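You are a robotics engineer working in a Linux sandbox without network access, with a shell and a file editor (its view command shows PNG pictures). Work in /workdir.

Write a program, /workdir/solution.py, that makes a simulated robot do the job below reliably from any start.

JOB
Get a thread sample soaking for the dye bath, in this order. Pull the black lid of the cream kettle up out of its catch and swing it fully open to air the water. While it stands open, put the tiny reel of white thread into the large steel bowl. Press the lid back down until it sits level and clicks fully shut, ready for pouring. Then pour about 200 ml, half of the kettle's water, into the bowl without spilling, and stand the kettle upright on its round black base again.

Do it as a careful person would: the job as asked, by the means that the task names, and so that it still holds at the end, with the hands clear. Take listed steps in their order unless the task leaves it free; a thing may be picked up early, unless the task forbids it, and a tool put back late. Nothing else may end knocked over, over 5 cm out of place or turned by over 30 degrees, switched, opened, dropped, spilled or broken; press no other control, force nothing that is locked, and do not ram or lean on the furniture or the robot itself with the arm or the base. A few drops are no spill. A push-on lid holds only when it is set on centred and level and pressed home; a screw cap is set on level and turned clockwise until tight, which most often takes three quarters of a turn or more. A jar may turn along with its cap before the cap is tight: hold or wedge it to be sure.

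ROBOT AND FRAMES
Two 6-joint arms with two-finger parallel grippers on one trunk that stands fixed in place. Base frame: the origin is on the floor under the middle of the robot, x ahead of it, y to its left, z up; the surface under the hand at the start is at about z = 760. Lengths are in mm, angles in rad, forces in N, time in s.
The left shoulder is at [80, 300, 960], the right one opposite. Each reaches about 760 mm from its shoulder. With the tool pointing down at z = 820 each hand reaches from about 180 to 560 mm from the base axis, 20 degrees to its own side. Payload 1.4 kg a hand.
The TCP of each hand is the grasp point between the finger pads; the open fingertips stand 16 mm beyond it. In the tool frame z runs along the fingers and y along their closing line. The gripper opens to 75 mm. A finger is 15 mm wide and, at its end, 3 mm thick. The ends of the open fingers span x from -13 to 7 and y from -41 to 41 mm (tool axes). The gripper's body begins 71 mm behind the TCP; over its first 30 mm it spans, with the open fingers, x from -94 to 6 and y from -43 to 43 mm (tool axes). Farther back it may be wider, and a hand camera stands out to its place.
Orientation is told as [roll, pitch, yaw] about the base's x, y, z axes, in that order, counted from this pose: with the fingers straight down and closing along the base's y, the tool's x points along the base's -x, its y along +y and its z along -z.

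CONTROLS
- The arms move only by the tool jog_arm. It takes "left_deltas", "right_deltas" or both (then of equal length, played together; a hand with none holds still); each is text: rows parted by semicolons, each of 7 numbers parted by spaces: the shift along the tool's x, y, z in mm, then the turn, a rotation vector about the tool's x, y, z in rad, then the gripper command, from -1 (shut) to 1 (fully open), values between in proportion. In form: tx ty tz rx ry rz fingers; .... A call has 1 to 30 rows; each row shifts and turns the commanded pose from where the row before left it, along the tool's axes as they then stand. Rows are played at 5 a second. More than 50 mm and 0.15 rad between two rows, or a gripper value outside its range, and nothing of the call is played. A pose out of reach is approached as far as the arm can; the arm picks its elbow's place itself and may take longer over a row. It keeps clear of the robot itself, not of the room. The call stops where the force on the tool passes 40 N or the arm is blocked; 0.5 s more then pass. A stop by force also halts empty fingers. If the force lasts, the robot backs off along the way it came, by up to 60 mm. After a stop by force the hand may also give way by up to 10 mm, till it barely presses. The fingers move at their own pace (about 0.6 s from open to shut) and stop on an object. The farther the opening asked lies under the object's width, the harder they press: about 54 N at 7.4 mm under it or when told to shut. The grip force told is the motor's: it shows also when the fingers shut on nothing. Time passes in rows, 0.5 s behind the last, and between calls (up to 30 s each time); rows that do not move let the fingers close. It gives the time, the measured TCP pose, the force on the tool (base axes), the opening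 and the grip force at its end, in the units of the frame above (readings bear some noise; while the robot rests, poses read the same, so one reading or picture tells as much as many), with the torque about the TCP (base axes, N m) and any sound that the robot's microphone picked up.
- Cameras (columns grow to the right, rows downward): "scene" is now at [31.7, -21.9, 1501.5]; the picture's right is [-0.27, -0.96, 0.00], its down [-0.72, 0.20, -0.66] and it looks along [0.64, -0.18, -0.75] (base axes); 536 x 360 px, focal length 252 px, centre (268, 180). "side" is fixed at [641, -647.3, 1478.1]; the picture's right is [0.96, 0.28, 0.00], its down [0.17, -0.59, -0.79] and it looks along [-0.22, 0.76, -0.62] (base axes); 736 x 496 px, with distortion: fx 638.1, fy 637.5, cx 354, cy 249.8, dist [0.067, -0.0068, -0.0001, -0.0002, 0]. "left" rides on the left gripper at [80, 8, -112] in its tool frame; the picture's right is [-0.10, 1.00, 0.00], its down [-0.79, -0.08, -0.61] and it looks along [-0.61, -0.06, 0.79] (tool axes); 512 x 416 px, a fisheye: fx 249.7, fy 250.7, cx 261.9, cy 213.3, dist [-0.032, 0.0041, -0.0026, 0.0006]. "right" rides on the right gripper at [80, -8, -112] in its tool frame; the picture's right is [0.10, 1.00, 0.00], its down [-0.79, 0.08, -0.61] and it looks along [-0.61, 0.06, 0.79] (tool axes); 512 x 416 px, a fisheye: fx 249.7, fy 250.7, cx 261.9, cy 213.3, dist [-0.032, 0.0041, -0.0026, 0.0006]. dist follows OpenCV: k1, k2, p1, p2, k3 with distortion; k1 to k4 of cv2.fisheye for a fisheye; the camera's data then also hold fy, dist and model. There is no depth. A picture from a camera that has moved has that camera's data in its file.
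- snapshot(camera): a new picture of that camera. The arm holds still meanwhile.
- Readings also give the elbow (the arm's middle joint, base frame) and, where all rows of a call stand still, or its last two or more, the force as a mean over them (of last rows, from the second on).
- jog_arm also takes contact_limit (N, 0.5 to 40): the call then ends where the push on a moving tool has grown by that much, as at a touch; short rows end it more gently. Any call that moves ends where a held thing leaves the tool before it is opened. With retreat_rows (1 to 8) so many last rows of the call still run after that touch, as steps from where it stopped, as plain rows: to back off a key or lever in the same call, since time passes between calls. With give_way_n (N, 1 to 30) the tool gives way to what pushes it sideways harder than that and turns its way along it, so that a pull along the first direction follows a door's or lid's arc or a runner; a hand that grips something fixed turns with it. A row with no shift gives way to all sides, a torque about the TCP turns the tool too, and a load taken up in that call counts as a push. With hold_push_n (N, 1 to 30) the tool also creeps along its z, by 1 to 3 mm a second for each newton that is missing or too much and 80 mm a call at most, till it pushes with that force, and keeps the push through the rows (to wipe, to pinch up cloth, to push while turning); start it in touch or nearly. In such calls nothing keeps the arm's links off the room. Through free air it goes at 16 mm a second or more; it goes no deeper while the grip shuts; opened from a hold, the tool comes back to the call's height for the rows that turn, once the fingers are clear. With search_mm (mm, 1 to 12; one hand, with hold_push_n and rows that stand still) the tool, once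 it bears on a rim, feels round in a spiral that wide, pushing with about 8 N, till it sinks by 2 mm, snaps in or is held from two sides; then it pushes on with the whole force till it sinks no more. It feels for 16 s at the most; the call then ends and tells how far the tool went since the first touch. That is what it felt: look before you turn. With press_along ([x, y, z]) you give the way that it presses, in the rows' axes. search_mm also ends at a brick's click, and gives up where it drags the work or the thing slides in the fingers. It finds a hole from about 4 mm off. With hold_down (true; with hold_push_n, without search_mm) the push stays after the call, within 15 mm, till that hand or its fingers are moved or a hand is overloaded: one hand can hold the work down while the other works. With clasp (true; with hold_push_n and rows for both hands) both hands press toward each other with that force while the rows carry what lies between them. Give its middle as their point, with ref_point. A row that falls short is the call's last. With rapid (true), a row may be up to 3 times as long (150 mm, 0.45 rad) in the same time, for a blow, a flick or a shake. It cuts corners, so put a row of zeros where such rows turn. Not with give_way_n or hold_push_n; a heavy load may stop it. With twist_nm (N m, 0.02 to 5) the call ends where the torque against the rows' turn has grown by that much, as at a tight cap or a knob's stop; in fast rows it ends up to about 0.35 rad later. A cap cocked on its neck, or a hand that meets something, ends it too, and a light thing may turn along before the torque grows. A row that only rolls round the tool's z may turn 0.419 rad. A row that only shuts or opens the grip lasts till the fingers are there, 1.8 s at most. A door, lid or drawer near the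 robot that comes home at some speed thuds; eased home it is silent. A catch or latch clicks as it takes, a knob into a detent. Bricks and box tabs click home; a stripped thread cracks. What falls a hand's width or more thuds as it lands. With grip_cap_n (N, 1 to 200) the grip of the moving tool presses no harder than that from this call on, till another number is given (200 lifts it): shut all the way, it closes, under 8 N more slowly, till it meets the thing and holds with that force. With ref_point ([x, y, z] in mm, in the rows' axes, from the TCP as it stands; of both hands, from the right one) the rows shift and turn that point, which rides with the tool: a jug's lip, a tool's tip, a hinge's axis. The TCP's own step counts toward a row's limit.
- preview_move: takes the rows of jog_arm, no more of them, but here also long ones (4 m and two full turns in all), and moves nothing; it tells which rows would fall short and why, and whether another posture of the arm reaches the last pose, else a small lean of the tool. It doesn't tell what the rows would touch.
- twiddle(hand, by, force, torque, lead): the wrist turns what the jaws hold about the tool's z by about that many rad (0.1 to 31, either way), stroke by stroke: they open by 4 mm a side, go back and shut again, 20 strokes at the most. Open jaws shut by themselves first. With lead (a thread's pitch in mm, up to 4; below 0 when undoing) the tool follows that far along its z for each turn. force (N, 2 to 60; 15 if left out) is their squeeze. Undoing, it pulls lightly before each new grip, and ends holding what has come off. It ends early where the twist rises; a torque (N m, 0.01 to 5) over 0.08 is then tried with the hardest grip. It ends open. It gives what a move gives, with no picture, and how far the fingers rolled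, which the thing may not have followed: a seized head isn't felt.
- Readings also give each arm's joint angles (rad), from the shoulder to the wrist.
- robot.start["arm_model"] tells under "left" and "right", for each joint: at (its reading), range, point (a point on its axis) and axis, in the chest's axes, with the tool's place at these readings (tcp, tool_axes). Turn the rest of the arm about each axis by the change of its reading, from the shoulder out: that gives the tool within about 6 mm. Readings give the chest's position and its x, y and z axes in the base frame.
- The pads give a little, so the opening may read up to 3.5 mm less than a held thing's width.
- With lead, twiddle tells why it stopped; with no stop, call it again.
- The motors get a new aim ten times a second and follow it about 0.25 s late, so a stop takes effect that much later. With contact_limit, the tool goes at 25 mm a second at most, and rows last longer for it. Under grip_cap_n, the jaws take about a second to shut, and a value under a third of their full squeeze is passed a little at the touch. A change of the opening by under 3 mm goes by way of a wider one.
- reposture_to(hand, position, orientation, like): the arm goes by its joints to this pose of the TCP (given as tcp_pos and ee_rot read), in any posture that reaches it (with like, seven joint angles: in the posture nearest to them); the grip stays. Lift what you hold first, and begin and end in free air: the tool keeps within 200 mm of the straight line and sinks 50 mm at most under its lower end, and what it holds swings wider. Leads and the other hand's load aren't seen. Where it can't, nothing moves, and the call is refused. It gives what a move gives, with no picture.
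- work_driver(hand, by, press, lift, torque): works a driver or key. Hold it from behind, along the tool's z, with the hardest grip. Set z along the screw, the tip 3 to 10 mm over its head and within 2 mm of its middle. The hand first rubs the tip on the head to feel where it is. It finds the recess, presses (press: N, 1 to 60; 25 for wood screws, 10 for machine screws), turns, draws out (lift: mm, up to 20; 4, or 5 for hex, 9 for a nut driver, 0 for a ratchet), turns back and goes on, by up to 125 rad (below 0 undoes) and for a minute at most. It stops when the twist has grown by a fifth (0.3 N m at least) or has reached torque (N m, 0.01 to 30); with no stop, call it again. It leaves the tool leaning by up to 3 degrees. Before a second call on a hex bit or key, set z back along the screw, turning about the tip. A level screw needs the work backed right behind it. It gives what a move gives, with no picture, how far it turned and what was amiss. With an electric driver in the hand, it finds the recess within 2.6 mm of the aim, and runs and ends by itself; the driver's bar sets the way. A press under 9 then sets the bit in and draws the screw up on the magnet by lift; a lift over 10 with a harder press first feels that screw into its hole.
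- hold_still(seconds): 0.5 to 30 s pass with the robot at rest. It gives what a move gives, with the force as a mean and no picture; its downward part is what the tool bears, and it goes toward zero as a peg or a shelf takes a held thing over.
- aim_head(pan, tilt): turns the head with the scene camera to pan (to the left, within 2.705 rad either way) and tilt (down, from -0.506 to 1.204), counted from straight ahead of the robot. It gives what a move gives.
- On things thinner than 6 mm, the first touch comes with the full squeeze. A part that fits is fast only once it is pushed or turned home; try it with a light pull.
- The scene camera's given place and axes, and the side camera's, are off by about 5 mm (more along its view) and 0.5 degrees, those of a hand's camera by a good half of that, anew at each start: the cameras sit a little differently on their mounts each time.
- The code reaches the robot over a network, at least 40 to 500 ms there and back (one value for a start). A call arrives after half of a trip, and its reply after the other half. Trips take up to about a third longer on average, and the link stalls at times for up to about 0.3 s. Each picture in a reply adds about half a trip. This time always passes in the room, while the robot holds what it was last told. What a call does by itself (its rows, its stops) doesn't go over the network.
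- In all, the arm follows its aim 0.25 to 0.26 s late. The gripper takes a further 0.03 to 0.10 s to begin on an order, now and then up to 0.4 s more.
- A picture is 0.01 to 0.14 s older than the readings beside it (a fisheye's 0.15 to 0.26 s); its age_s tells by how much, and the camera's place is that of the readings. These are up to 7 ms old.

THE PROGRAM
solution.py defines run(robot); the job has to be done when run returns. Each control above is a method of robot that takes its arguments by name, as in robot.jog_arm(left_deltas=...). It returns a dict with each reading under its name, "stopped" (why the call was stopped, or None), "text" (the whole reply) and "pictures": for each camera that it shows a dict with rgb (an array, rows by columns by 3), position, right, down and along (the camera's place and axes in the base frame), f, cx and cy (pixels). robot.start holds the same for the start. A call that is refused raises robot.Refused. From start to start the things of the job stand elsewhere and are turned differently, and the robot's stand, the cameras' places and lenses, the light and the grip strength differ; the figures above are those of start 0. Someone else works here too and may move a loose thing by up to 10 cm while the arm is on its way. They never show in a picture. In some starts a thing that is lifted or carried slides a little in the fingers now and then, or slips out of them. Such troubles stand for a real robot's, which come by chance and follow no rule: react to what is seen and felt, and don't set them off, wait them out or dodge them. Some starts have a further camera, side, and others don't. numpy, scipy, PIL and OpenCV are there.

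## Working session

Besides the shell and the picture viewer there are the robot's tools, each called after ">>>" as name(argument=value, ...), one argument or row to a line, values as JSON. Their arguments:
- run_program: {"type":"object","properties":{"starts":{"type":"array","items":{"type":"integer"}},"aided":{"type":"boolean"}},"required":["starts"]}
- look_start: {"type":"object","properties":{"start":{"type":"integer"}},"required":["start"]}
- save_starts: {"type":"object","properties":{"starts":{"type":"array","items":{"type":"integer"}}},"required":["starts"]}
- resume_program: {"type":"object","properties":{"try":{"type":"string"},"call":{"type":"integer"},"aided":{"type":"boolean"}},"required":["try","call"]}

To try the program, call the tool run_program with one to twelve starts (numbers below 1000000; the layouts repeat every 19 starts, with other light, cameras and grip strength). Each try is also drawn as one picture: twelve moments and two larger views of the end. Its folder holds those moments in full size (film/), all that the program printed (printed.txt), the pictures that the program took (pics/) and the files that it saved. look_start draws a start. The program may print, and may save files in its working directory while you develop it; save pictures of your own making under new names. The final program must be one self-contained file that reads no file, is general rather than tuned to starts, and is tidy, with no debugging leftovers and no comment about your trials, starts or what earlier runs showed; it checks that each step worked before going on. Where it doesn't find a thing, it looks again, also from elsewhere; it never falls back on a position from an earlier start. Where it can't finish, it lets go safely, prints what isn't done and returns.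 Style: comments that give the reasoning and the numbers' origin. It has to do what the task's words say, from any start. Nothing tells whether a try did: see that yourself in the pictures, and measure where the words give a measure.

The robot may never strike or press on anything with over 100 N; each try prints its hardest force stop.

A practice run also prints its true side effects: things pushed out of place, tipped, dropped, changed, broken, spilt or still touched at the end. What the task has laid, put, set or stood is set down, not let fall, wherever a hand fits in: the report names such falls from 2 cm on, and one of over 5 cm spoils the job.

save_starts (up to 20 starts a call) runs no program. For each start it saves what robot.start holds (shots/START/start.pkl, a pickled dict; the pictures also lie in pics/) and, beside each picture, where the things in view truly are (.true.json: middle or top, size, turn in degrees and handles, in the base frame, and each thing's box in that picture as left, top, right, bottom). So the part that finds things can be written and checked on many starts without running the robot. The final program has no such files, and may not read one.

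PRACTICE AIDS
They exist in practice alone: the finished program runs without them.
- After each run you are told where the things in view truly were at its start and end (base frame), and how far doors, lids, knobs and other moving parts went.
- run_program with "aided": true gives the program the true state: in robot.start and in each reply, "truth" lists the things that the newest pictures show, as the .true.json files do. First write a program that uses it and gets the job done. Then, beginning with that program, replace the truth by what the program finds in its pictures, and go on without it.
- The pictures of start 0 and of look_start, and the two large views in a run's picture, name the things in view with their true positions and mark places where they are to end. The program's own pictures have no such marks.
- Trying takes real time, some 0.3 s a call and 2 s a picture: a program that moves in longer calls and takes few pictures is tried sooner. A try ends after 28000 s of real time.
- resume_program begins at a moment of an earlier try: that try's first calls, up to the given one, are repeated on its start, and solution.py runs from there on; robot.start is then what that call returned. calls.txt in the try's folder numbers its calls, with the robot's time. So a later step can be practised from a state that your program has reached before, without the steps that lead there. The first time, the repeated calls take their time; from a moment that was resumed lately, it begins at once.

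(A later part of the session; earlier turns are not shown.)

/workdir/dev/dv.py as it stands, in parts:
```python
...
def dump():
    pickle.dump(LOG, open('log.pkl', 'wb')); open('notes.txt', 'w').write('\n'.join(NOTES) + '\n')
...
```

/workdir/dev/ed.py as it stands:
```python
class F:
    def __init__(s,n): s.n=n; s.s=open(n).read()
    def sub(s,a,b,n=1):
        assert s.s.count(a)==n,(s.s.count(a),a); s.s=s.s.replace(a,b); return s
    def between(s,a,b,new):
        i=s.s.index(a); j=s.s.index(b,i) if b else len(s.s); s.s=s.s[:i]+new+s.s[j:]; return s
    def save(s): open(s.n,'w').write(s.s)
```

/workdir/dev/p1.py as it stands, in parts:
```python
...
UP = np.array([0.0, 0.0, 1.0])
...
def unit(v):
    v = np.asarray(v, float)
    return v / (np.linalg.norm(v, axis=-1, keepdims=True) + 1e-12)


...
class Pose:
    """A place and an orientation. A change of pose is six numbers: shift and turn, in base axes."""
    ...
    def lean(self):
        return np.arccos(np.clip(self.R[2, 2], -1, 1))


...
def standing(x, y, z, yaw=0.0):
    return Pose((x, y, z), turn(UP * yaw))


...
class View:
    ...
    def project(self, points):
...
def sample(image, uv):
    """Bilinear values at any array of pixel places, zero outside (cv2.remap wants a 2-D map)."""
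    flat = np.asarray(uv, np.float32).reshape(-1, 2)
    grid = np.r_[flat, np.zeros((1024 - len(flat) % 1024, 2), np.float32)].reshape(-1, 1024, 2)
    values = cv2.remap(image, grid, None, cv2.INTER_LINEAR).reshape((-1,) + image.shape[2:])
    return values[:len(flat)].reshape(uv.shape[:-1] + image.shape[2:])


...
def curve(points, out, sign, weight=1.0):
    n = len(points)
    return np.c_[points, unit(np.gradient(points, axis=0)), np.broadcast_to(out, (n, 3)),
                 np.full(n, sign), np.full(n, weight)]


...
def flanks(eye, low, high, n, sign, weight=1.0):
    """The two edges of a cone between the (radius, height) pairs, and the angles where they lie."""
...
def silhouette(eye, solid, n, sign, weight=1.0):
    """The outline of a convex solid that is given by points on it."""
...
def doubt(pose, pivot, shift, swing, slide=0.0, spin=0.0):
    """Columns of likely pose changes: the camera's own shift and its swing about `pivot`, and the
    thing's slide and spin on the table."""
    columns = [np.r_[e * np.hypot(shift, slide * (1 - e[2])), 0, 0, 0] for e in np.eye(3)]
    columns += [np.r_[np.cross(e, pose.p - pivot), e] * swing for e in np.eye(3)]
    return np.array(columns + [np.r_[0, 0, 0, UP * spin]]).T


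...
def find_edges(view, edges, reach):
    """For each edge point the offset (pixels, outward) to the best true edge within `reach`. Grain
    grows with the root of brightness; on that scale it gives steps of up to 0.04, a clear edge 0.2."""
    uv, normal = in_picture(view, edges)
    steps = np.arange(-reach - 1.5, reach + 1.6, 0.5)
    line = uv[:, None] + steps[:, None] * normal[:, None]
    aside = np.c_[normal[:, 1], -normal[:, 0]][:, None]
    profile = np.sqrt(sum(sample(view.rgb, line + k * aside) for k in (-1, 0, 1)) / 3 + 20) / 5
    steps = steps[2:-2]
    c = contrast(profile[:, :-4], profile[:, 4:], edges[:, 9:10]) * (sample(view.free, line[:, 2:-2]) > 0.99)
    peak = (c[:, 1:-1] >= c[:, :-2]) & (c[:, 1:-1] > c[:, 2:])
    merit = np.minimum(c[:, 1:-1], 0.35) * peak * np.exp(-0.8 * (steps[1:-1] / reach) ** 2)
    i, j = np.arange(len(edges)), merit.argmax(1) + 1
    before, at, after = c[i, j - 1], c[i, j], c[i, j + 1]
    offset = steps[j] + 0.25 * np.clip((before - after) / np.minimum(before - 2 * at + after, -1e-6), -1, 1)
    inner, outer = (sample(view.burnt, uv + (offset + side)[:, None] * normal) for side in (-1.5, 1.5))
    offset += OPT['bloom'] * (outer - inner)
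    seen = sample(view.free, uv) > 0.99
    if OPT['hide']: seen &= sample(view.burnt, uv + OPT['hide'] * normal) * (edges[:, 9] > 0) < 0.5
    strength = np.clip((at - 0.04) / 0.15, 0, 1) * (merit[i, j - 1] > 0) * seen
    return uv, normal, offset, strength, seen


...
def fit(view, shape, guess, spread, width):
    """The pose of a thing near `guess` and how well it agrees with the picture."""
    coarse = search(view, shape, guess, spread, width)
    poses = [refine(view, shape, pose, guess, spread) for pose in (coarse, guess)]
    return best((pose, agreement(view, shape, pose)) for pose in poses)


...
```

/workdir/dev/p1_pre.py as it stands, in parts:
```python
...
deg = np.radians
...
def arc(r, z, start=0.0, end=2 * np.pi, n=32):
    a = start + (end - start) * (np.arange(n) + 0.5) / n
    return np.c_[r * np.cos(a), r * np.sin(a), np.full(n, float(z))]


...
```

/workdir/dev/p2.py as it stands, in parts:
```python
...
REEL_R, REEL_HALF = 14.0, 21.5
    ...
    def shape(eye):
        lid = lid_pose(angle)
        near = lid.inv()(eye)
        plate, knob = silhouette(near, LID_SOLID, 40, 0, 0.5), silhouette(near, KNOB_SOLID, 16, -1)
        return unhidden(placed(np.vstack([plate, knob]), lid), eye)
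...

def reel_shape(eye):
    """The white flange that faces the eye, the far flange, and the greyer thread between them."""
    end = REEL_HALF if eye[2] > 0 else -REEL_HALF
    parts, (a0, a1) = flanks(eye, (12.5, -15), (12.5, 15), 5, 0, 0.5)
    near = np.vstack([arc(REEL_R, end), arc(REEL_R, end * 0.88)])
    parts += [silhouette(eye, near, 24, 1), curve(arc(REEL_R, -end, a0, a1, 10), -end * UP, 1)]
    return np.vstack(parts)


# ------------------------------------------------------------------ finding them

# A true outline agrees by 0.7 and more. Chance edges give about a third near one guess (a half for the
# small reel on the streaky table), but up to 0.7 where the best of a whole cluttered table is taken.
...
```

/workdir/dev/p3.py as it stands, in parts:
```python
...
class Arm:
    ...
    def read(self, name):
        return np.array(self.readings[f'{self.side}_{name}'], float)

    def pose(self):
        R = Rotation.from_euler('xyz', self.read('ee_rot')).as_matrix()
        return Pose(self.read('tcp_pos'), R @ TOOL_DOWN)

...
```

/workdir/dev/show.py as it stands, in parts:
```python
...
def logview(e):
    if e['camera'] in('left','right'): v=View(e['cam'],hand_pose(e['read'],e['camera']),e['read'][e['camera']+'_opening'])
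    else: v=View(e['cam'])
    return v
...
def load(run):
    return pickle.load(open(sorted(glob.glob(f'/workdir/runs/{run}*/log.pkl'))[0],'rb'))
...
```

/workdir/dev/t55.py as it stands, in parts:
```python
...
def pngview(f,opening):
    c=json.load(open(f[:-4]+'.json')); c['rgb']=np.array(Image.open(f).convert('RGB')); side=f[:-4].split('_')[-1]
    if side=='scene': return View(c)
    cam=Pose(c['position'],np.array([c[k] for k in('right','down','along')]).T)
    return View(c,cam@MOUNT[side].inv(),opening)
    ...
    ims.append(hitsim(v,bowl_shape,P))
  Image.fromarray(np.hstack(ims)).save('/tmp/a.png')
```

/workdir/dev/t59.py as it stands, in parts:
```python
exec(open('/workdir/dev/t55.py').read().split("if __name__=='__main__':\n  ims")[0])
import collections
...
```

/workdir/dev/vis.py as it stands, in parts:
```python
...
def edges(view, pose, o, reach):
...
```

```bash
cd /workdir/dev; cat > t60.py <<'EOF'
exec(open('/workdir/dev/t58.py').read().split("if __name__=='__main__':\n    import coll")[0])
if __name__=='__main__':
    idx=[i for i,e in enumerate(S) if len(e['fits'])==15]
    R={}
    with mp.Pool(2) as p:
        for gain,opt in ((1,(0,0,20)),(1,(0,0,35)),(1.25,(0,0,35)),(1,(0.6,0,35))):
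            R[gain,opt]=dict(zip(idx,p.map(job,[(i,gain,opt) for i in idx],2))); print(gain,opt,flush=True)
            pickle.dump(R,open('t58.pkl','wb'))
EOF
cp t58.pkl t58a.pkl; time timeout 575 python3 t60.py; python3 t59.py
```

```text
1 (0, 0, 20)
1 (0, 0, 35)
1.25 (0, 0, 35)
1 (0.6, 0, 35)
finds
040_start10606      35 | 0.85 0.47 U  15 | 0.85 0.43 U  16 | 0.81 0.43 U  15 | 0.85 0.42 U  16  0
040_start11707      32 | 0.93 0.57 U   9 | 0.93 0.49 U  10 | 0.90 0.54 U   9 | 0.93 0.51 U  15  0
040_start12808      33 | 0.89 0.58 U  18 | 0.89 0.58 U  18 | 0.90 0.62 U  17 | 0.89 0.58 U  18  0
040_start12808      46 | 0.86 0.33 U  13 | 0.86 0.36 U  14 | 0.89 0.43 U  11 | 0.87 0.36 U  14  0
040_start5101       36 | 0.83 0.52 U  16 | 0.83 0.52 U  16 | 0.84 0.55 U  16 | 0.77 0.54 U  18  0
040_start5101       50 | 0.92 0.38 U  15 | 0.92 0.38 U  15 | 0.91 0.46 U  14 | 0.89 0.38 U  17  0
040_start6202       32 | 0.78 0.52 U  25 | 0.78 0.54 U  18 | 0.75 0.57 U  17 | 0.78 0.54 U  18  0
040_start7303       33 | 0.89 0.59 U   7 | 0.89 0.35 U   7 | 0.89 0.38 U   4 | 0.89 0.35 U   8  0
040_start8404       32 | 0.87 0.47 U  19 | 0.85 0.44 U  19 | 0.87 0.46 U  18 | 0.85 0.44 U  20  0
040_start9505       33 | 0.91 0.60 U  17 | 0.91 0.51 U  17 | 0.83 0.44 U  14 | 0.92 0.52 U  21  0
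041_start10606      35 | 0.87 0.24 U  15 | 0.87 0.31 U  15 | 0.86 0.26 U  15 | 0.87 0.32 U  15  0
041_start10606      52 | 0.92 0.30 U  14 | 0.91 0.25 U  14 | 0.88 0.28 U  10 | 0.91 0.29 U  15  0
041_start11         32 | 0.85 0.44 U  10 | 0.84 0.16 U  10 | 0.84 0.18 U  10 | 0.84 0.16 U  10  0
041_start11         51 | 0.94 0.54 U   3 | 0.94 0.53 U   3 | 0.94 0.34 U   3 | 0.94 0.53 U   3  0
041_start12808      36 | 0.87 0.57 U  23 | 0.88 0.59 U  21 | 0.88 0.61 U  21 | 0.88 0.59 U  21  0
041_start13909      33 | 0.92 0.56 U   6 | 0.92 0.46 U   6 | 0.91 0.00 U   2 | 0.91 0.45 U   8  0
041_start13909      48 | 0.93 0.26 U   4 | 0.93 0.44 U   4 | 0.92 0.47 U   3 | 0.93 0.44 U   4  0
041_start15010      33 | 0.88 0.54 U  14 | 0.88 0.60 U  15 | 0.87 0.61 U  13 | 0.80 0.60 U  16  0
041_start16111      32 | 0.77 0.61 U  28 | 0.78 0.61 U  27 | 0.72 0.59 U  27 | 0.87 0.59 U  28  0
041_start16111      34 | 0.00 0.47 L 179 | 0.00 0.49 L 177 | 0.00 0.50 L 183 | 0.00 0.49 L 177  0
041_start16111      36 | 0.00 0.68 L 140 | 0.00 0.69 L 141 | 0.00 0.67 L 141 | 0.00 0.69 L 141  0
041_start16111      41 | 0.78 0.61 U  29 | 0.79 0.62 U  28 | 0.74 0.51 U  28 | 0.88 0.60 U  29  0
041_start16111      43 | 0.00 0.54 L 201 | 0.00 0.54 L 201 | 0.00 0.56 L 201 | 0.00 0.54 L 201  0
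041_start16111      45 | 0.00 0.65 L 165 | 0.00 0.66 L 165 | 0.00 0.62 L 175 | 0.00 0.64 L 165  0
041_start16111      50 | 0.80 0.60 U  30 | 0.81 0.62 U  29 | 0.72 0.54 U  29 | 0.87 0.60 U  30  0
041_start16111      52 | 0.00 0.46 L 180 | 0.00 0.47 L 180 | 0.00 0.55 L 256 | 0.00 0.47 L 180  0
041_start16111      54 | 0.00 0.62 L 107 | 0.00 0.61 L  95 | 0.00 0.54 L 116 | 0.00 0.62 L  97  0
041_start16111      60 | 0.78 0.63 U  29 | 0.78 0.56 U  28 | 0.70 0.52 U  28 | 0.87 0.61 U  29  0
041_start16111      62 | 0.72 0.33 U  19 | 0.72 0.50 U  20 | 0.70 0.53 U  20 | 0.73 0.47 U  20  0
041_start17212      30 | 0.91 0.44 U  12 | 0.91 0.45 U  12 | 0.90 0.45 U  11 | 0.91 0.49 U  12  0
041_start17212      44 | 0.91 0.00 U  12 | 0.91 0.00 U  12 | 0.89 0.00 U  11 | 0.91 0.00 U  12  0
041_start8404       34 | 0.89 0.48 U  18 | 0.89 0.50 U  19 | 0.88 0.51 U  17 | 0.84 0.50 U  20  0
042_start18313      32 | 0.85 0.63 U  22 | 0.85 0.62 U  22 | 0.63 0.66 L  45 | 0.91 0.60 U  26  0
042_start19414      31 | 0.90 0.56 U  11 | 0.90 0.57 U  11 | 0.52 0.48 U  10 | 0.93 0.53 U  16  0
042_start20515      34 | 0.86 0.44 U   9 | 0.87 0.45 U   8 | 0.82 0.46 U  11 | 0.83 0.44 U   9  0
042_start20515      49 | 0.93 0.50 U   8 | 0.93 0.55 U   8 | 0.85 0.56 U   8 | 0.90 0.55 U   7  0
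042_start21616      33 | 0.90 0.37 U  18 | 0.91 0.33 U  18 | 0.87 0.37 U  17 | 0.90 0.33 U  21  0
042_start21616      46 | 0.93 0.53 U  17 | 0.93 0.58 U  17 | 0.90 0.62 U  15 | 0.92 0.57 U  24  0
046_start1003       35 | 0.92 0.38 U  11 | 0.92 0.62 U  11 | 0.90 0.62 U  10 | 0.92 0.62 U  11  0
046_start102104     31 | 0.93 0.51 U  17 | 0.93 0.51 U  16 | 0.84 0.53 U  15 | 0.94 0.51 U  22  0
046_start11707      36 | 0.92 0.54 U   9 | 0.92 0.52 U   9 | 0.90 0.50 U   7 | 0.92 0.52 U  15  0
046_start306486     34 | 0.92 0.59 U  20 | 0.92 0.61 U  20 | 0.78 0.63 U  19 | 0.94 0.61 U  22  0
048_start721643     33 | 0.89 0.22 U  15 | 0.89 0.36 U  15 | 0.89 0.34 U  15 | 0.89 0.36 U  15  0
048_start721643     46 | 0.90 0.23 U  11 | 0.90 0.00 U  11 | 0.88 0.00 U  10 | 0.89 0.00 U  11  0
054_start450413     33 | 0.71 0.41 L  26 | 0.71 0.49 L  27 | 0.68 0.46 L  29 | 0.71 0.48 L  26  0
054_start450413     35 | 0.00 0.59 L 244 | 0.00 0.59 L 248 | 0.00 0.49 L 180 | 0.00 0.59 L 248  0
054_start450413     37 | 0.00 0.53 L 124 | 0.00 0.54 L 170 | 0.00 0.51 U 128 | 0.00 0.54 L 169  0
054_start450413     42 | 0.65 0.46 U  25 | 0.66 0.47 L  29 | 0.67 0.42 L  30 | 0.69 0.46 U  25  0
054_start450413     44 | 0.00 0.39 L 194 | 0.00 0.39 L 195 | 0.00 0.42 L 194 | 0.00 0.39 L 195  0
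054_start450413     46 | 0.00 0.52 U 126 | 0.00 0.50 L 119 | 0.00 0.48 U 128 | 0.00 0.53 U 128  0
054_start450413     51 | 0.70 0.47 L  26 | 0.71 0.44 L  27 | 0.71 0.54 L  29 | 0.74 0.45 U  24  0
054_start450413     53 | 0.00 0.45 L 202 | 0.00 0.51 L 136 | 0.00 0.45 L 178 | 0.00 0.51 L 136  0
054_start450413     55 | 0.00 0.46 L  88 | 0.00 0.51 L  63 | 0.00 0.44 L 123 | 0.00 0.53 L  62  0
054_start450413     61 | 0.00 0.46 L 206 | 0.00 0.48 L 206 | 0.00 0.51 U 270 | 0.00 0.46 L 266  0
054_start450413     63 | 0.00 0.49 L 303 | 0.00 0.45 L 304 | 0.00 0.31 L 325 | 0.00 0.45 L 304  0
054_start450413     65 | 0.00 0.43 L 106 | 0.36 0.43 L 104 | 0.29 0.47 L 108 | 0.32 0.43 L 104  0
054_start450413     72 | 0.68 0.53 L  28 | 0.69 0.53 L  28 | 0.68 0.52 L  31 | 0.70 0.54 L  27  0
054_start450413     74 | 0.00 0.49 L 241 | 0.00 0.38 L 192 | 0.00 0.41 L 192 | 0.00 0.38 L 192  0
054_start450413     76 | 0.00 0.50 L 161 | 0.00 0.49 L 163 | 0.00 0.44 L 125 | 0.00 0.50 L 163  0
054_start450413     81 | 0.72 0.47 L  27 | 0.74 0.46 L  28 | 0.75 0.42 L  29 | 0.75 0.47 U  25  0
054_start450413     83 | 0.00 0.36 L 192 | 0.00 0.36 L 192 | 0.00 0.39 L 192 | 0.00 0.36 L 192  0
054_start450413     85 | 0.00 0.52 U 126 | 0.00 0.51 L 120 | 0.00 0.44 L 130 | 0.00 0.54 U 127  0
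054_start450413     90 | 0.70 0.48 L  25 | 0.72 0.49 L  28 | 0.72 0.45 L  29 | 0.74 0.48 U  24  0
054_start450413     92 | 0.00 0.37 L 185 | 0.00 0.52 L 243 | 0.00 0.41 L 185 | 0.00 0.52 L 243  0
054_start450413     94 | 0.00 0.49 L  61 | 0.00 0.50 L 125 | 0.00 0.44 L 129 | 0.00 0.46 L 109  0
054_start450413    100 | 0.00 0.45 L 284 | 0.00 0.46 L 284 | 0.00 0.49 L 285 | 0.00 0.46 L 284  0
054_start450413    102 | 0.00 0.50 L 304 | 0.00 0.47 L 304 | 0.00 0.37 L 275 | 0.00 0.46 L 304  0
054_start450413    104 | 0.65 0.44 U  21 | 0.66 0.47 U  21 | 0.58 0.44 L  28 | 0.77 0.40 U  20  0
real	9m18.642s
user	16m28.989s
sys	1m16.702s
```

```bash
cd /workdir/dev; cat > t61.py <<'EOF'
exec(open('/workdir/dev/t55.py').read().split("if __name__=='__main__':\n  ims")[0])
S=pickle.load(open('set.pkl','rb')); R=pickle.load(open('t58a.pkl','rb')); k=(1,(1.3,3,20)); ims=[]
for i in R[k]:
    e=S[i]
    if len(e['fits'])!=15: continue
    b=max(R[k][i],key=lambda x:x[2])
    if b[2]<.72 or (e['run'],e['n']) in [('054_start450413',n) for n in (72,81,90)]+[('041_start16111',n) for n in (50,60)]: continue
    v=logview(e); u,w=v.project(b[0]).round().astype(int); c=v.rgb[w-20:w+20,u-20:u+20]
    if c.shape[:2]!=(40,40): continue
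    im=np.ascontiguousarray(cv2.resize(c.astype(np.uint8),None,fx=5,fy=5,interpolation=cv2.INTER_NEAREST)[::-1,::-1])
    top=v.project(Pose(*b[:2])(arc(8,21.5)))
    cv2.putText(im,e['run'][9:]+' %d'%e['n'],(2,14),0,.45,(255,255,0),1); cv2.putText(im,'%d/%d'%(np.median(sample(v.rgb.min(2),top)),np.percentile(c.min(2),97)),(2,195),0,.5,(0,255,255),2); ims.append(im)
while len(ims)%9: ims.append(0*ims[0])
Image.fromarray(np.vstack([np.hstack(ims[i:i+9]) for i in range(0,len(ims),9)])).save('/tmp/a.png')
EOF
python3 t61.py
```

```text
(no output)
```

View /tmp/a.png

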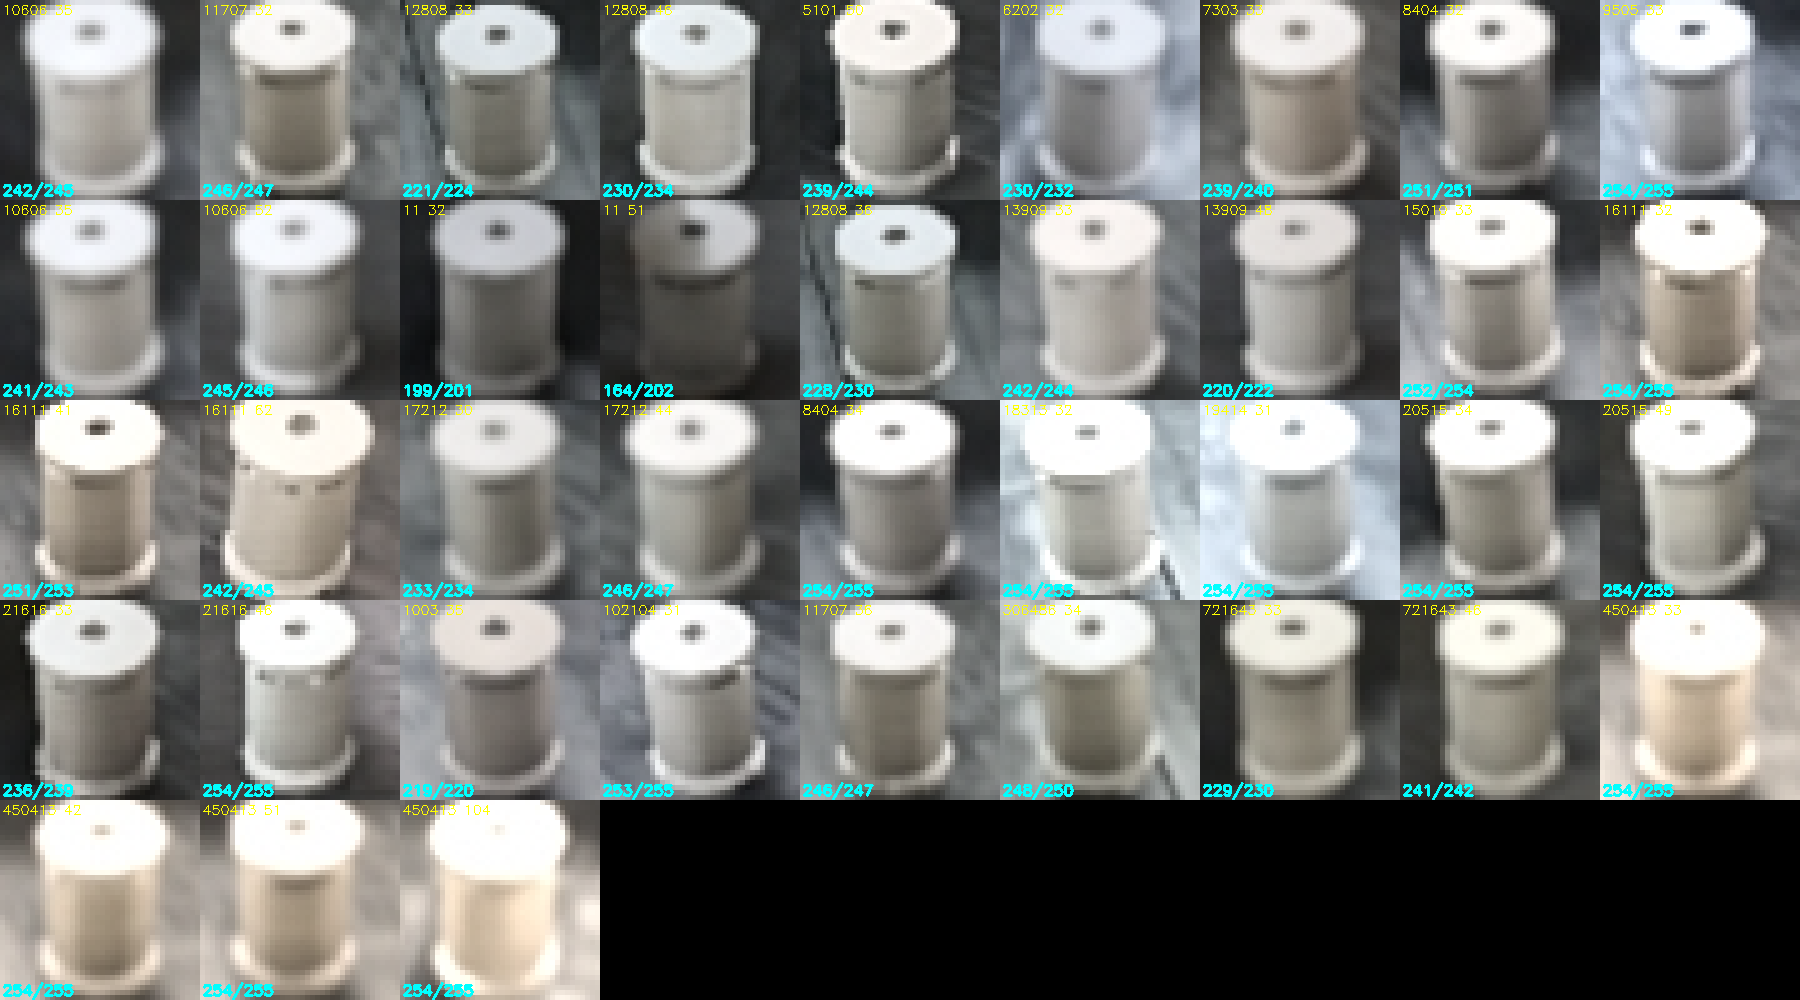

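```bash
cd /workdir/dev; cp p1.py p1_exp.py; cp p1_v7.py p1.py; python3 - <<'EOF'
from ed import F
f=F('p1.py')
f.sub("""    seen = sample(view.free, uv) > 0.99
""","""    glare = (sample(view.rgb, uv + 3 * normal).min(1) > 242) & (edges[:, 9] > 0)     # nothing is brighter than white
    seen = (sample(view.free, uv) > 0.99) & ~glare
""").save()
f=F('p2.py')
f.between("def reel_shape(eye):","\n\n# ------------------------------------------------------------------ finding them",'''def reel_shape(eye, halo=0.0):
    """The white flange that faces the eye, the far flange, and the greyer thread between them.
    Overexposed flanges look bigger all round, by a `halo`."""
    side, r = np.copysign(1, eye[2]), REEL_R + halo
    parts, (a0, a1) = flanks(eye, (12.5, -15), (12.5, 15), 5, 0, 0.5)
    near = np.vstack([arc(r, side * z) for z in (REEL_HALF + halo / 2, REEL_HALF - 2.6 - halo / 2)])
    parts += [silhouette(eye, near, 24, 1), curve(arc(r, -side * REEL_HALF, a0, a1, 10), -side * UP, 1)]
    return np.vstack(parts)
''').save()
EOF
cat > t62.py <<'EOF'
import os; os.environ['OMP_NUM_THREADS']='1'; os.environ['OPENBLAS_NUM_THREADS']='1'
exec(open('/workdir/dev/t55.py').read().split("if __name__=='__main__':\n  ims")[0])
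cv2.setNumThreads(1)
import multiprocessing as mp
S=pickle.load(open('set.pkl','rb'))
def job(a):
    i,gain=a; e=dict(S[i]); e['cam']=dict(e['cam'],rgb=np.clip(e['cam']['rgb'][:,:,:3]*gain,0,255))
    v=logview(e); T=[t for t in e['truth'] if t['name']=='thread spool']; t=np.array(T[0]['centre']) if T else np.zeros(3)
    line=f"{e['run']:18s}{e['n']:4d} {gain}"
    for halo in (0,1,1.6):
        a=[]
        for f in e['fits'][::5]:
            G=Pose(*f['guess']); sp=np.c_[f['spread'],np.r_[30*unit(G.p-v.pose.p),0,0,0]]
            P,s=fit(v,lambda eye:reel_shape(eye,halo),G,sp,5); a.append((P.p,s))
        near=[x for x in a if np.linalg.norm((x[0]-t)[:2])<40]; far=[x[1] for x in a if np.linalg.norm((x[0]-t)[:2])>=40]
        b=max(near+[(t,0)],key=lambda x:x[1])
        line+=f" | {b[1]:.2f} d{np.linalg.norm(b[0]-t):3.0f} far {max(far+[0]):.2f}"
    return line
if __name__=='__main__':
    idx=[i for i,e in enumerate(S) if len(e['fits'])==15]
    with mp.Pool(2) as p:
        for l in p.imap(job,[(i,1) for i in idx]+[(i,1.25) for i in idx if S[i]['run'][9:] in('18313','19414','306486','16111','450413') and S[i]['n']<52]): print(l,flush=True)
EOF
time python3 t62.py
```

```text
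040_start10606      35 1 | 0.85 d 15 far 0.00 | 0.85 d 26 far 0.00 | 0.85 d 33 far 0.00
040_start11707      32 1 | 0.93 d 10 far 0.35 | 0.92 d 24 far 0.39 | 0.87 d 31 far 0.38
040_start12808      33 1 | 0.89 d 18 far 0.00 | 0.81 d 31 far 0.00 | 0.75 d 37 far 0.00
040_start12808      46 1 | 0.86 d 13 far 0.00 | 0.78 d 24 far 0.00 | 0.72 d 31 far 0.00
040_start5101       36 1 | 0.83 d 16 far 0.52 | 0.75 d 23 far 0.53 | 0.72 d 28 far 0.54
040_start5101       50 1 | 0.92 d 15 far 0.00 | 0.81 d 23 far 0.00 | 0.73 d 30 far 0.00
040_start6202       32 1 | 0.78 d 18 far 0.40 | 0.83 d 31 far 0.41 | 0.76 d 36 far 0.79
040_start7303       33 1 | 0.89 d  7 far 0.00 | 0.90 d 21 far 0.00 | 0.85 d 28 far 0.00
040_start8404       32 1 | 0.85 d 19 far 0.00 | 0.85 d 29 far 0.00 | 0.79 d 35 far 0.00
040_start9505       33 1 | 0.91 d 17 far 0.54 | 0.92 d 29 far 0.56 | 0.89 d 37 far 0.52
041_start10606      35 1 | 0.87 d 15 far 0.00 | 0.88 d 25 far 0.00 | 0.89 d 33 far 0.00
041_start10606      52 1 | 0.92 d 14 far 0.00 | 0.90 d 27 far 0.00 | 0.86 d 35 far 0.00
041_start11         32 1 | 0.84 d 10 far 0.00 | 0.81 d 17 far 0.00 | 0.74 d 22 far 0.00
041_start11         51 1 | 0.94 d  3 far 0.00 | 0.92 d 17 far 0.00 | 0.86 d 25 far 0.00
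041_start12808      36 1 | 0.88 d 21 far 0.00 | 0.83 d 35 far 0.00 | 0.76 d 41 far 0.00
041_start13909      33 1 | 0.92 d  6 far 0.00 | 0.87 d 20 far 0.00 | 0.80 d 27 far 0.00
041_start13909      48 1 | 0.93 d  4 far 0.29 | 0.90 d 18 far 0.29 | 0.81 d 25 far 0.27
041_start15010      33 1 | 0.88 d 15 far 0.00 | 0.79 d 24 far 0.00 | 0.77 d 28 far 0.00
041_start16111      32 1 | 0.79 d 27 far 0.33 | 0.88 d 31 far 0.28 | 0.87 d 38 far 0.28
041_start16111      34 1 | 0.00 d  0 far 0.27 | 0.00 d  0 far 0.30 | 0.00 d  0 far 0.29
041_start16111      36 1 | 0.00 d  0 far 0.55 | 0.00 d  0 far 0.48 | 0.00 d  0 far 0.46
041_start16111      41 1 | 0.79 d 28 far 0.35 | 0.90 d 33 far 0.31 | 0.89 d 39 far 0.31
041_start16111      43 1 | 0.00 d  0 far 0.40 | 0.00 d  0 far 0.35 | 0.00 d  0 far 0.28
041_start16111      45 1 | 0.00 d  0 far 0.53 | 0.00 d  0 far 0.57 | 0.00 d  0 far 0.56
041_start16111      50 1 | 0.81 d 29 far 0.36 | 0.90 d 33 far 0.33 | 0.88 d 39 far 0.23
041_start16111      52 1 | 0.00 d  0 far 0.28 | 0.00 d  0 far 0.27 | 0.00 d  0 far 0.30
041_start16111      54 1 | 0.00 d  0 far 0.54 | 0.00 d  0 far 0.50 | 0.00 d  0 far 0.46
041_start16111      60 1 | 0.79 d 28 far 0.35 | 0.86 d 32 far 0.34 | 0.86 d 38 far 0.29
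041_start16111      62 1 | 0.72 d 19 far 0.00 | 0.75 d 24 far 0.00 | 0.73 d 30 far 0.00
041_start17212      30 1 | 0.91 d 12 far 0.00 | 0.92 d 24 far 0.00 | 0.88 d 31 far 0.00
041_start17212      44 1 | 0.91 d 12 far 0.00 | 0.91 d 21 far 0.00 | 0.88 d 29 far 0.00
041_start8404       34 1 | 0.89 d 19 far 0.00 | 0.79 d 25 far 0.00 | 0.73 d 32 far 0.00
042_start18313      32 1 | 0.86 d 22 far 0.00 | 0.91 d 30 far 0.00 | 0.90 d 37 far 0.00
042_start19414      31 1 | 0.90 d 11 far 0.00 | 0.92 d 21 far 0.00 | 0.88 d 28 far 0.00
042_start20515      34 1 | 0.87 d  8 far 0.00 | 0.85 d 16 far 0.00 | 0.81 d 23 far 0.00
042_start20515      49 1 | 0.93 d  8 far 0.00 | 0.91 d 12 far 0.00 | 0.85 d 21 far 0.00
042_start21616      33 1 | 0.91 d 18 far 0.17 | 0.91 d 30 far 0.18 | 0.89 d 37 far 0.18
042_start21616      46 1 | 0.93 d 17 far 0.00 | 0.91 d 31 far 0.00 | 0.84 d 38 far 0.00
046_start1003       35 1 | 0.92 d 11 far 0.00 | 0.90 d 22 far 0.00 | 0.81 d 29 far 0.00
046_start102104     31 1 | 0.93 d 16 far 0.45 | 0.92 d 29 far 0.48 | 0.87 d 36 far 0.53
046_start11707      36 1 | 0.92 d  9 far 0.51 | 0.92 d 25 far 0.36 | 0.86 d 32 far 0.39
046_start306486     34 1 | 0.92 d 20 far 0.50 | 0.93 d 30 far 0.00 | 0.91 d 37 far 0.23
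048_start721643     33 1 | 0.89 d 15 far 0.00 | 0.89 d 25 far 0.00 | 0.85 d 31 far 0.00
048_start721643     46 1 | 0.90 d 11 far 0.00 | 0.89 d 24 far 0.00 | 0.85 d 31 far 0.00
054_start450413     33 1 | 0.63 d 25 far 0.34 | 0.71 d 29 far 0.34 | 0.79 d 34 far 0.32
054_start450413     35 1 | 0.00 d  0 far 0.21 | 0.00 d  0 far 0.20 | 0.00 d  0 far 0.21
054_start450413     37 1 | 0.00 d  0 far 0.52 | 0.00 d  0 far 0.45 | 0.00 d  0 far 0.43
054_start450413     42 1 | 0.65 d 25 far 0.30 | 0.77 d 29 far 0.31 | 0.84 d 33 far 0.30
054_start450413     44 1 | 0.00 d  0 far 0.21 | 0.00 d  0 far 0.20 | 0.00 d  0 far 0.21
054_start450413     46 1 | 0.00 d  0 far 0.52 | 0.00 d  0 far 0.54 | 0.00 d  0 far 0.47
054_start450413     51 1 | 0.69 d 24 far 0.33 | 0.82 d 27 far 0.30 | 0.87 d 30 far 0.30
054_start450413     53 1 | 0.00 d  0 far 0.20 | 0.00 d  0 far 0.21 | 0.00 d  0 far 0.20
054_start450413     55 1 | 0.00 d  0 far 0.47 | 0.00 d  0 far 0.48 | 0.00 d  0 far 0.50
054_start450413     61 1 | 0.00 d  0 far 0.34 | 0.00 d  0 far 0.47 | 0.00 d  0 far 0.47
054_start450413     63 1 | 0.00 d  0 far 0.39 | 0.00 d  0 far 0.41 | 0.00 d  0 far 0.41
054_start450413     65 1 | 0.00 d  0 far 0.38 | 0.00 d  0 far 0.33 | 0.00 d  0 far 0.27
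054_start450413     72 1 | 0.65 d 25 far 0.34 | 0.73 d 29 far 0.32 | 0.83 d 33 far 0.21
054_start450413     74 1 | 0.00 d  0 far 0.25 | 0.00 d  0 far 0.20 | 0.00 d  0 far 0.20
054_start450413     76 1 | 0.00 d  0 far 0.48 | 0.00 d  0 far 0.48 | 0.00 d  0 far 0.46
054_start450413     81 1 | 0.70 d 25 far 0.29 | 0.83 d 29 far 0.26 | 0.88 d 32 far 0.25
054_start450413     83 1 | 0.00 d  0 far 0.18 | 0.00 d  0 far 0.18 | 0.00 d  0 far 0.16
054_start450413     85 1 | 0.00 d  0 far 0.53 | 0.00 d  0 far 0.53 | 0.00 d  0 far 0.51
054_start450413     90 1 | 0.69 d 24 far 0.33 | 0.84 d 27 far 0.29 | 0.88 d 31 far 0.30
054_start450413     92 1 | 0.00 d  0 far 0.21 | 0.00 d  0 far 0.22 | 0.00 d  0 far 0.21
054_start450413     94 1 | 0.00 d  0 far 0.47 | 0.00 d  0 far 0.43 | 0.00 d  0 far 0.41
054_start450413    100 1 | 0.00 d  0 far 0.33 | 0.00 d  0 far 0.45 | 0.00 d  0 far 0.50
054_start450413    102 1 | 0.00 d  0 far 0.44 | 0.00 d  0 far 0.33 | 0.00 d  0 far 0.39
054_start450413    104 1 | 0.66 d 21 far 0.35 | 0.83 d 20 far 0.28 | 0.86 d 22 far 0.28
041_start16111      32 1.25 | 0.72 d 27 far 0.37 | 0.84 d 31 far 0.28 | 0.86 d 34 far 0.27
041_start16111      34 1.25 | 0.00 d  0 far 0.30 | 0.00 d  0 far 0.33 | 0.00 d  0 far 0.33
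041_start16111      36 1.25 | 0.00 d  0 far 0.55 | 0.00 d  0 far 0.51 | 0.00 d  0 far 0.51
041_start16111      41 1.25 | 0.74 d 28 far 0.40 | 0.86 d 32 far 0.35 | 0.88 d 37 far 0.36
041_start16111      43 1.25 | 0.00 d  0 far 0.43 | 0.00 d  0 far 0.38 | 0.00 d  0 far 0.30
041_start16111      45 1.25 | 0.00 d  0 far 0.60 | 0.00 d  0 far 0.59 | 0.00 d  0 far 0.54
041_start16111      50 1.25 | 0.72 d 29 far 0.41 | 0.86 d 33 far 0.36 | 0.88 d 37 far 0.24
042_start18313      32 1.25 | 0.49 d 28 far 0.00 | 0.76 d 29 far 0.39 | 0.55 d 11 far 0.00
042_start19414      31 1.25 | 0.73 d 10 far 0.50 | 0.77 d 18 far 0.53 | 0.00 d  0 far 0.48
046_start306486     34 1.25 | 0.80 d 19 far 0.52 | 0.89 d 27 far 0.00 | 0.89 d 34 far 0.00
054_start450413     33 1.25 | 0.72 d 24 far 0.37 | 0.68 d 27 far 0.34 | 0.70 d 31 far 0.34
054_start450413     35 1.25 | 0.00 d  0 far 0.26 | 0.00 d  0 far 0.23 | 0.00 d  0 far 0.23
054_start450413     37 1.25 | 0.00 d  0 far 0.51 | 0.00 d  0 far 0.51 | 0.00 d  0 far 0.54
054_start450413     42 1.25 | 0.67 d 25 far 0.38 | 0.67 d 27 far 0.35 | 0.72 d 31 far 0.30
054_start450413     44 1.25 | 0.00 d  0 far 0.25 | 0.00 d  0 far 0.24 | 0.00 d  0 far 0.24
054_start450413     46 1.25 | 0.00 d  0 far 0.50 | 0.00 d  0 far 0.51 | 0.00 d  0 far 0.45
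054_start450413     51 1.25 | 0.68 d 24 far 0.57 | 0.70 d 26 far 0.26 | 0.76 d 29 far 0.31
real	1m46.167s
user	3m0.303s
sys	0m16.246s
```

```bash
cd /workdir/dev; cat > t63.py <<'EOF'
import os; os.environ['OMP_NUM_THREADS']='1'; os.environ['OPENBLAS_NUM_THREADS']='1'
exec(open('/workdir/dev/t55.py').read().split("if __name__=='__main__':\n  ims")[0])
rng=np.random.default_rng(1)
for n in (156,163,171,181):
    v=pngview(f'/workdir/runs/053_start450413/pics/{n}_left.png',25)
    for k in range(5):
        g=standing(638+rng.normal()*6,132+rng.normal()*6,760); sp=doubt(g,v.pivot,11,deg(4),5,.1); line=f'{n}'
        P,s=fit(v,bowl_shape,g,sp,9)
        for Q,t in ((P,s),fit(v,bowl_shape,P,doubt(P,v.pivot,11,deg(4),5,.1),9),fit(v,bowl_shape,g,1.7*sp,9),fit(v,bowl_shape,g,doubt(g,v.pivot,20,deg(4),5,.1),9)):
            line+=f' | {t:.2f} {Q(UP*124).round().astype(int)} {np.degrees(Q.lean()):2.0f}'
        print(line)
EOF
python3 t63.py
```

```text
156 | 0.22 [659 113 896]  4 | 0.61 [664 119 936]  9 | 0.62 [664 118 935]  9 | 0.59 [665 119 936]  9
156 | 0.62 [663 118 933] 10 | 0.60 [664 118 935]  9 | 0.58 [664 118 936]  9 | 0.60 [665 119 936]  9
156 | 0.27 [663 116 911]  8 | 0.59 [664 119 936]  9 | 0.60 [664 118 935]  9 | 0.59 [665 119 936]  9
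156 | 0.58 [663 118 933] 10 | 0.60 [664 118 935]  9 | 0.60 [664 118 935]  9 | 0.59 [664 119 936]  9
156 | 0.60 [664 118 935]  9 | 0.59 [664 118 935]  9 | 0.59 [664 118 936]  9 | 0.59 [665 119 936]  9
163 | 0.67 [659 117 926]  8 | 0.68 [659 117 926]  7 | 0.64 [659 118 926]  7 | 0.67 [660 118 926]  7
163 | 0.66 [658 117 923]  8 | 0.67 [659 117 925]  8 | 0.65 [659 117 926]  8 | 0.67 [660 118 926]  7
163 | 0.66 [659 117 925]  8 | 0.67 [659 117 926]  8 | 0.63 [659 117 926]  8 | 0.68 [660 118 926]  7
163 | 0.66 [659 117 926]  8 | 0.67 [659 118 926]  7 | 0.67 [659 118 926]  7 | 0.66 [660 118 926]  7
163 | 0.67 [659 117 925]  8 | 0.67 [659 117 926]  7 | 0.67 [659 117 926]  7 | 0.66 [660 118 926]  7
171 | 0.28 [659 111 911] 10 | 0.60 [664 116 937]  9 | 0.57 [664 116 938]  9 | 0.35 [663 115 925]  7
171 | 0.26 [660 111 906]  9 | 0.58 [664 116 938]  9 | 0.60 [664 116 938]  9 | 0.35 [663 115 924]  8
171 | 0.25 [658 111 911] 10 | 0.58 [663 115 937] 10 | 0.59 [663 115 936] 10 | 0.58 [663 115 938]  9
171 | 0.61 [663 115 935] 10 | 0.60 [664 116 938]  9 | 0.58 [663 115 938] 10 | 0.30 [664 115 919]  5
171 | 0.28 [659 111 910] 10 | 0.59 [664 116 937] 10 | 0.57 [664 115 938]  9 | 0.35 [663 115 924]  8
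181 | 0.63 [651 119 909]  5 | 0.59 [652 119 911]  5 | 0.61 [652 119 911]  5 | 0.62 [652 120 911]  5
181 | 0.60 [652 119 910]  5 | 0.60 [651 119 910]  6 | 0.59 [652 120 911]  5 | 0.59 [652 119 911]  5
181 | 0.62 [652 119 911]  5 | 0.62 [652 119 911]  5 | 0.60 [651 119 910]  5 | 0.62 [652 119 911]  5
181 | 0.62 [652 119 911]  5 | 0.62 [652 119 911]  5 | 0.60 [651 119 911]  5 | 0.62 [652 119 911]  5
181 | 0.61 [652 119 911]  5 | 0.62 [652 119 911]  5 | 0.60 [652 119 910]  5 | 0.61 [652 119 911]  5
```

```bash
cd /workdir/runs/053_start450413; ls . film; sed -n 148,190p calls.txt | cut -c1-260; for n in 156 163 171 181; do python3 -c "
import json;c=json.load(open('pics/${n}_left.json'));print({k:c[k] for k in c if k not in('dist',)})"; done; python3 -c "
from PIL import Image; import numpy as np
Image.fromarray(np.hstack([np.array(Image.open(f'pics/{n}_left.png').convert('RGB'))[::-1,::-1] for n in (156,163,171,181)])).save('/tmp/a.png')"
```

```text
.:
calls.txt
film
film.png
pics
printed.txt
solution.py

film:
00_0s.png
01_24s.png
02_49s.png
03_70s.png
04_98s.png
05_127s.png
06_173s.png
07_210s.png
08_260s.png
09_310s.png
10_364s.png
11_419s.png
148 396.6 s jog_arm
149 397.4 s jog_arm
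150 398.3 s jog_arm
151 399.2 s jog_arm
152 399.3 s snapshot
153 400.9 s jog_arm
154 405.3 s jog_arm
155 409.3 s jog_arm
156 411.7 s jog_arm
157 412.7 s jog_arm
158 414.9 s jog_arm
159 418.8 s jog_arm
{'position': [611.8, 243.6, 1091.4], 'right': [0.7864, -0.4978, 0.3656], 'down': [-0.6174, -0.6159, 0.4894], 'along': [-0.0185, -0.6107, -0.7917], 'f': 249.7, 'cx': 261.9, 'cy': 213.3, 'fy': 250.7, 'model': 'fisheye', 'age_s': 0.178}
{'position': [610.9, 246.5, 1091.7], 'right': [0.7875, -0.498, 0.3631], 'down': [-0.6161, -0.6202, 0.4855], 'along': [-0.0166, -0.6061, -0.7952], 'f': 249.7, 'cx': 261.9, 'cy': 213.3, 'fy': 250.7, 'model': 'fisheye', 'age_s': 0.181}
{'position': [612.2, 247.2, 1089.9], 'right': [0.7915, -0.4931, 0.3613], 'down': [-0.611, -0.6223, 0.4893], 'along': [-0.0164, -0.608, -0.7938], 'f': 249.7, 'cx': 261.9, 'cy': 213.3, 'fy': 250.7, 'model': 'fisheye', 'age_s': 0.181}
{'position': [611.1, 244.5, 1087.7], 'right': [0.7856, -0.5076, 0.3537], 'down': [-0.618, -0.6163, 0.4882], 'along': [-0.0297, -0.6021, -0.7979], 'f': 249.7, 'cx': 261.9, 'cy': 213.3, 'fy': 250.7, 'model': 'fisheye', 'age_s': 0.162}
```

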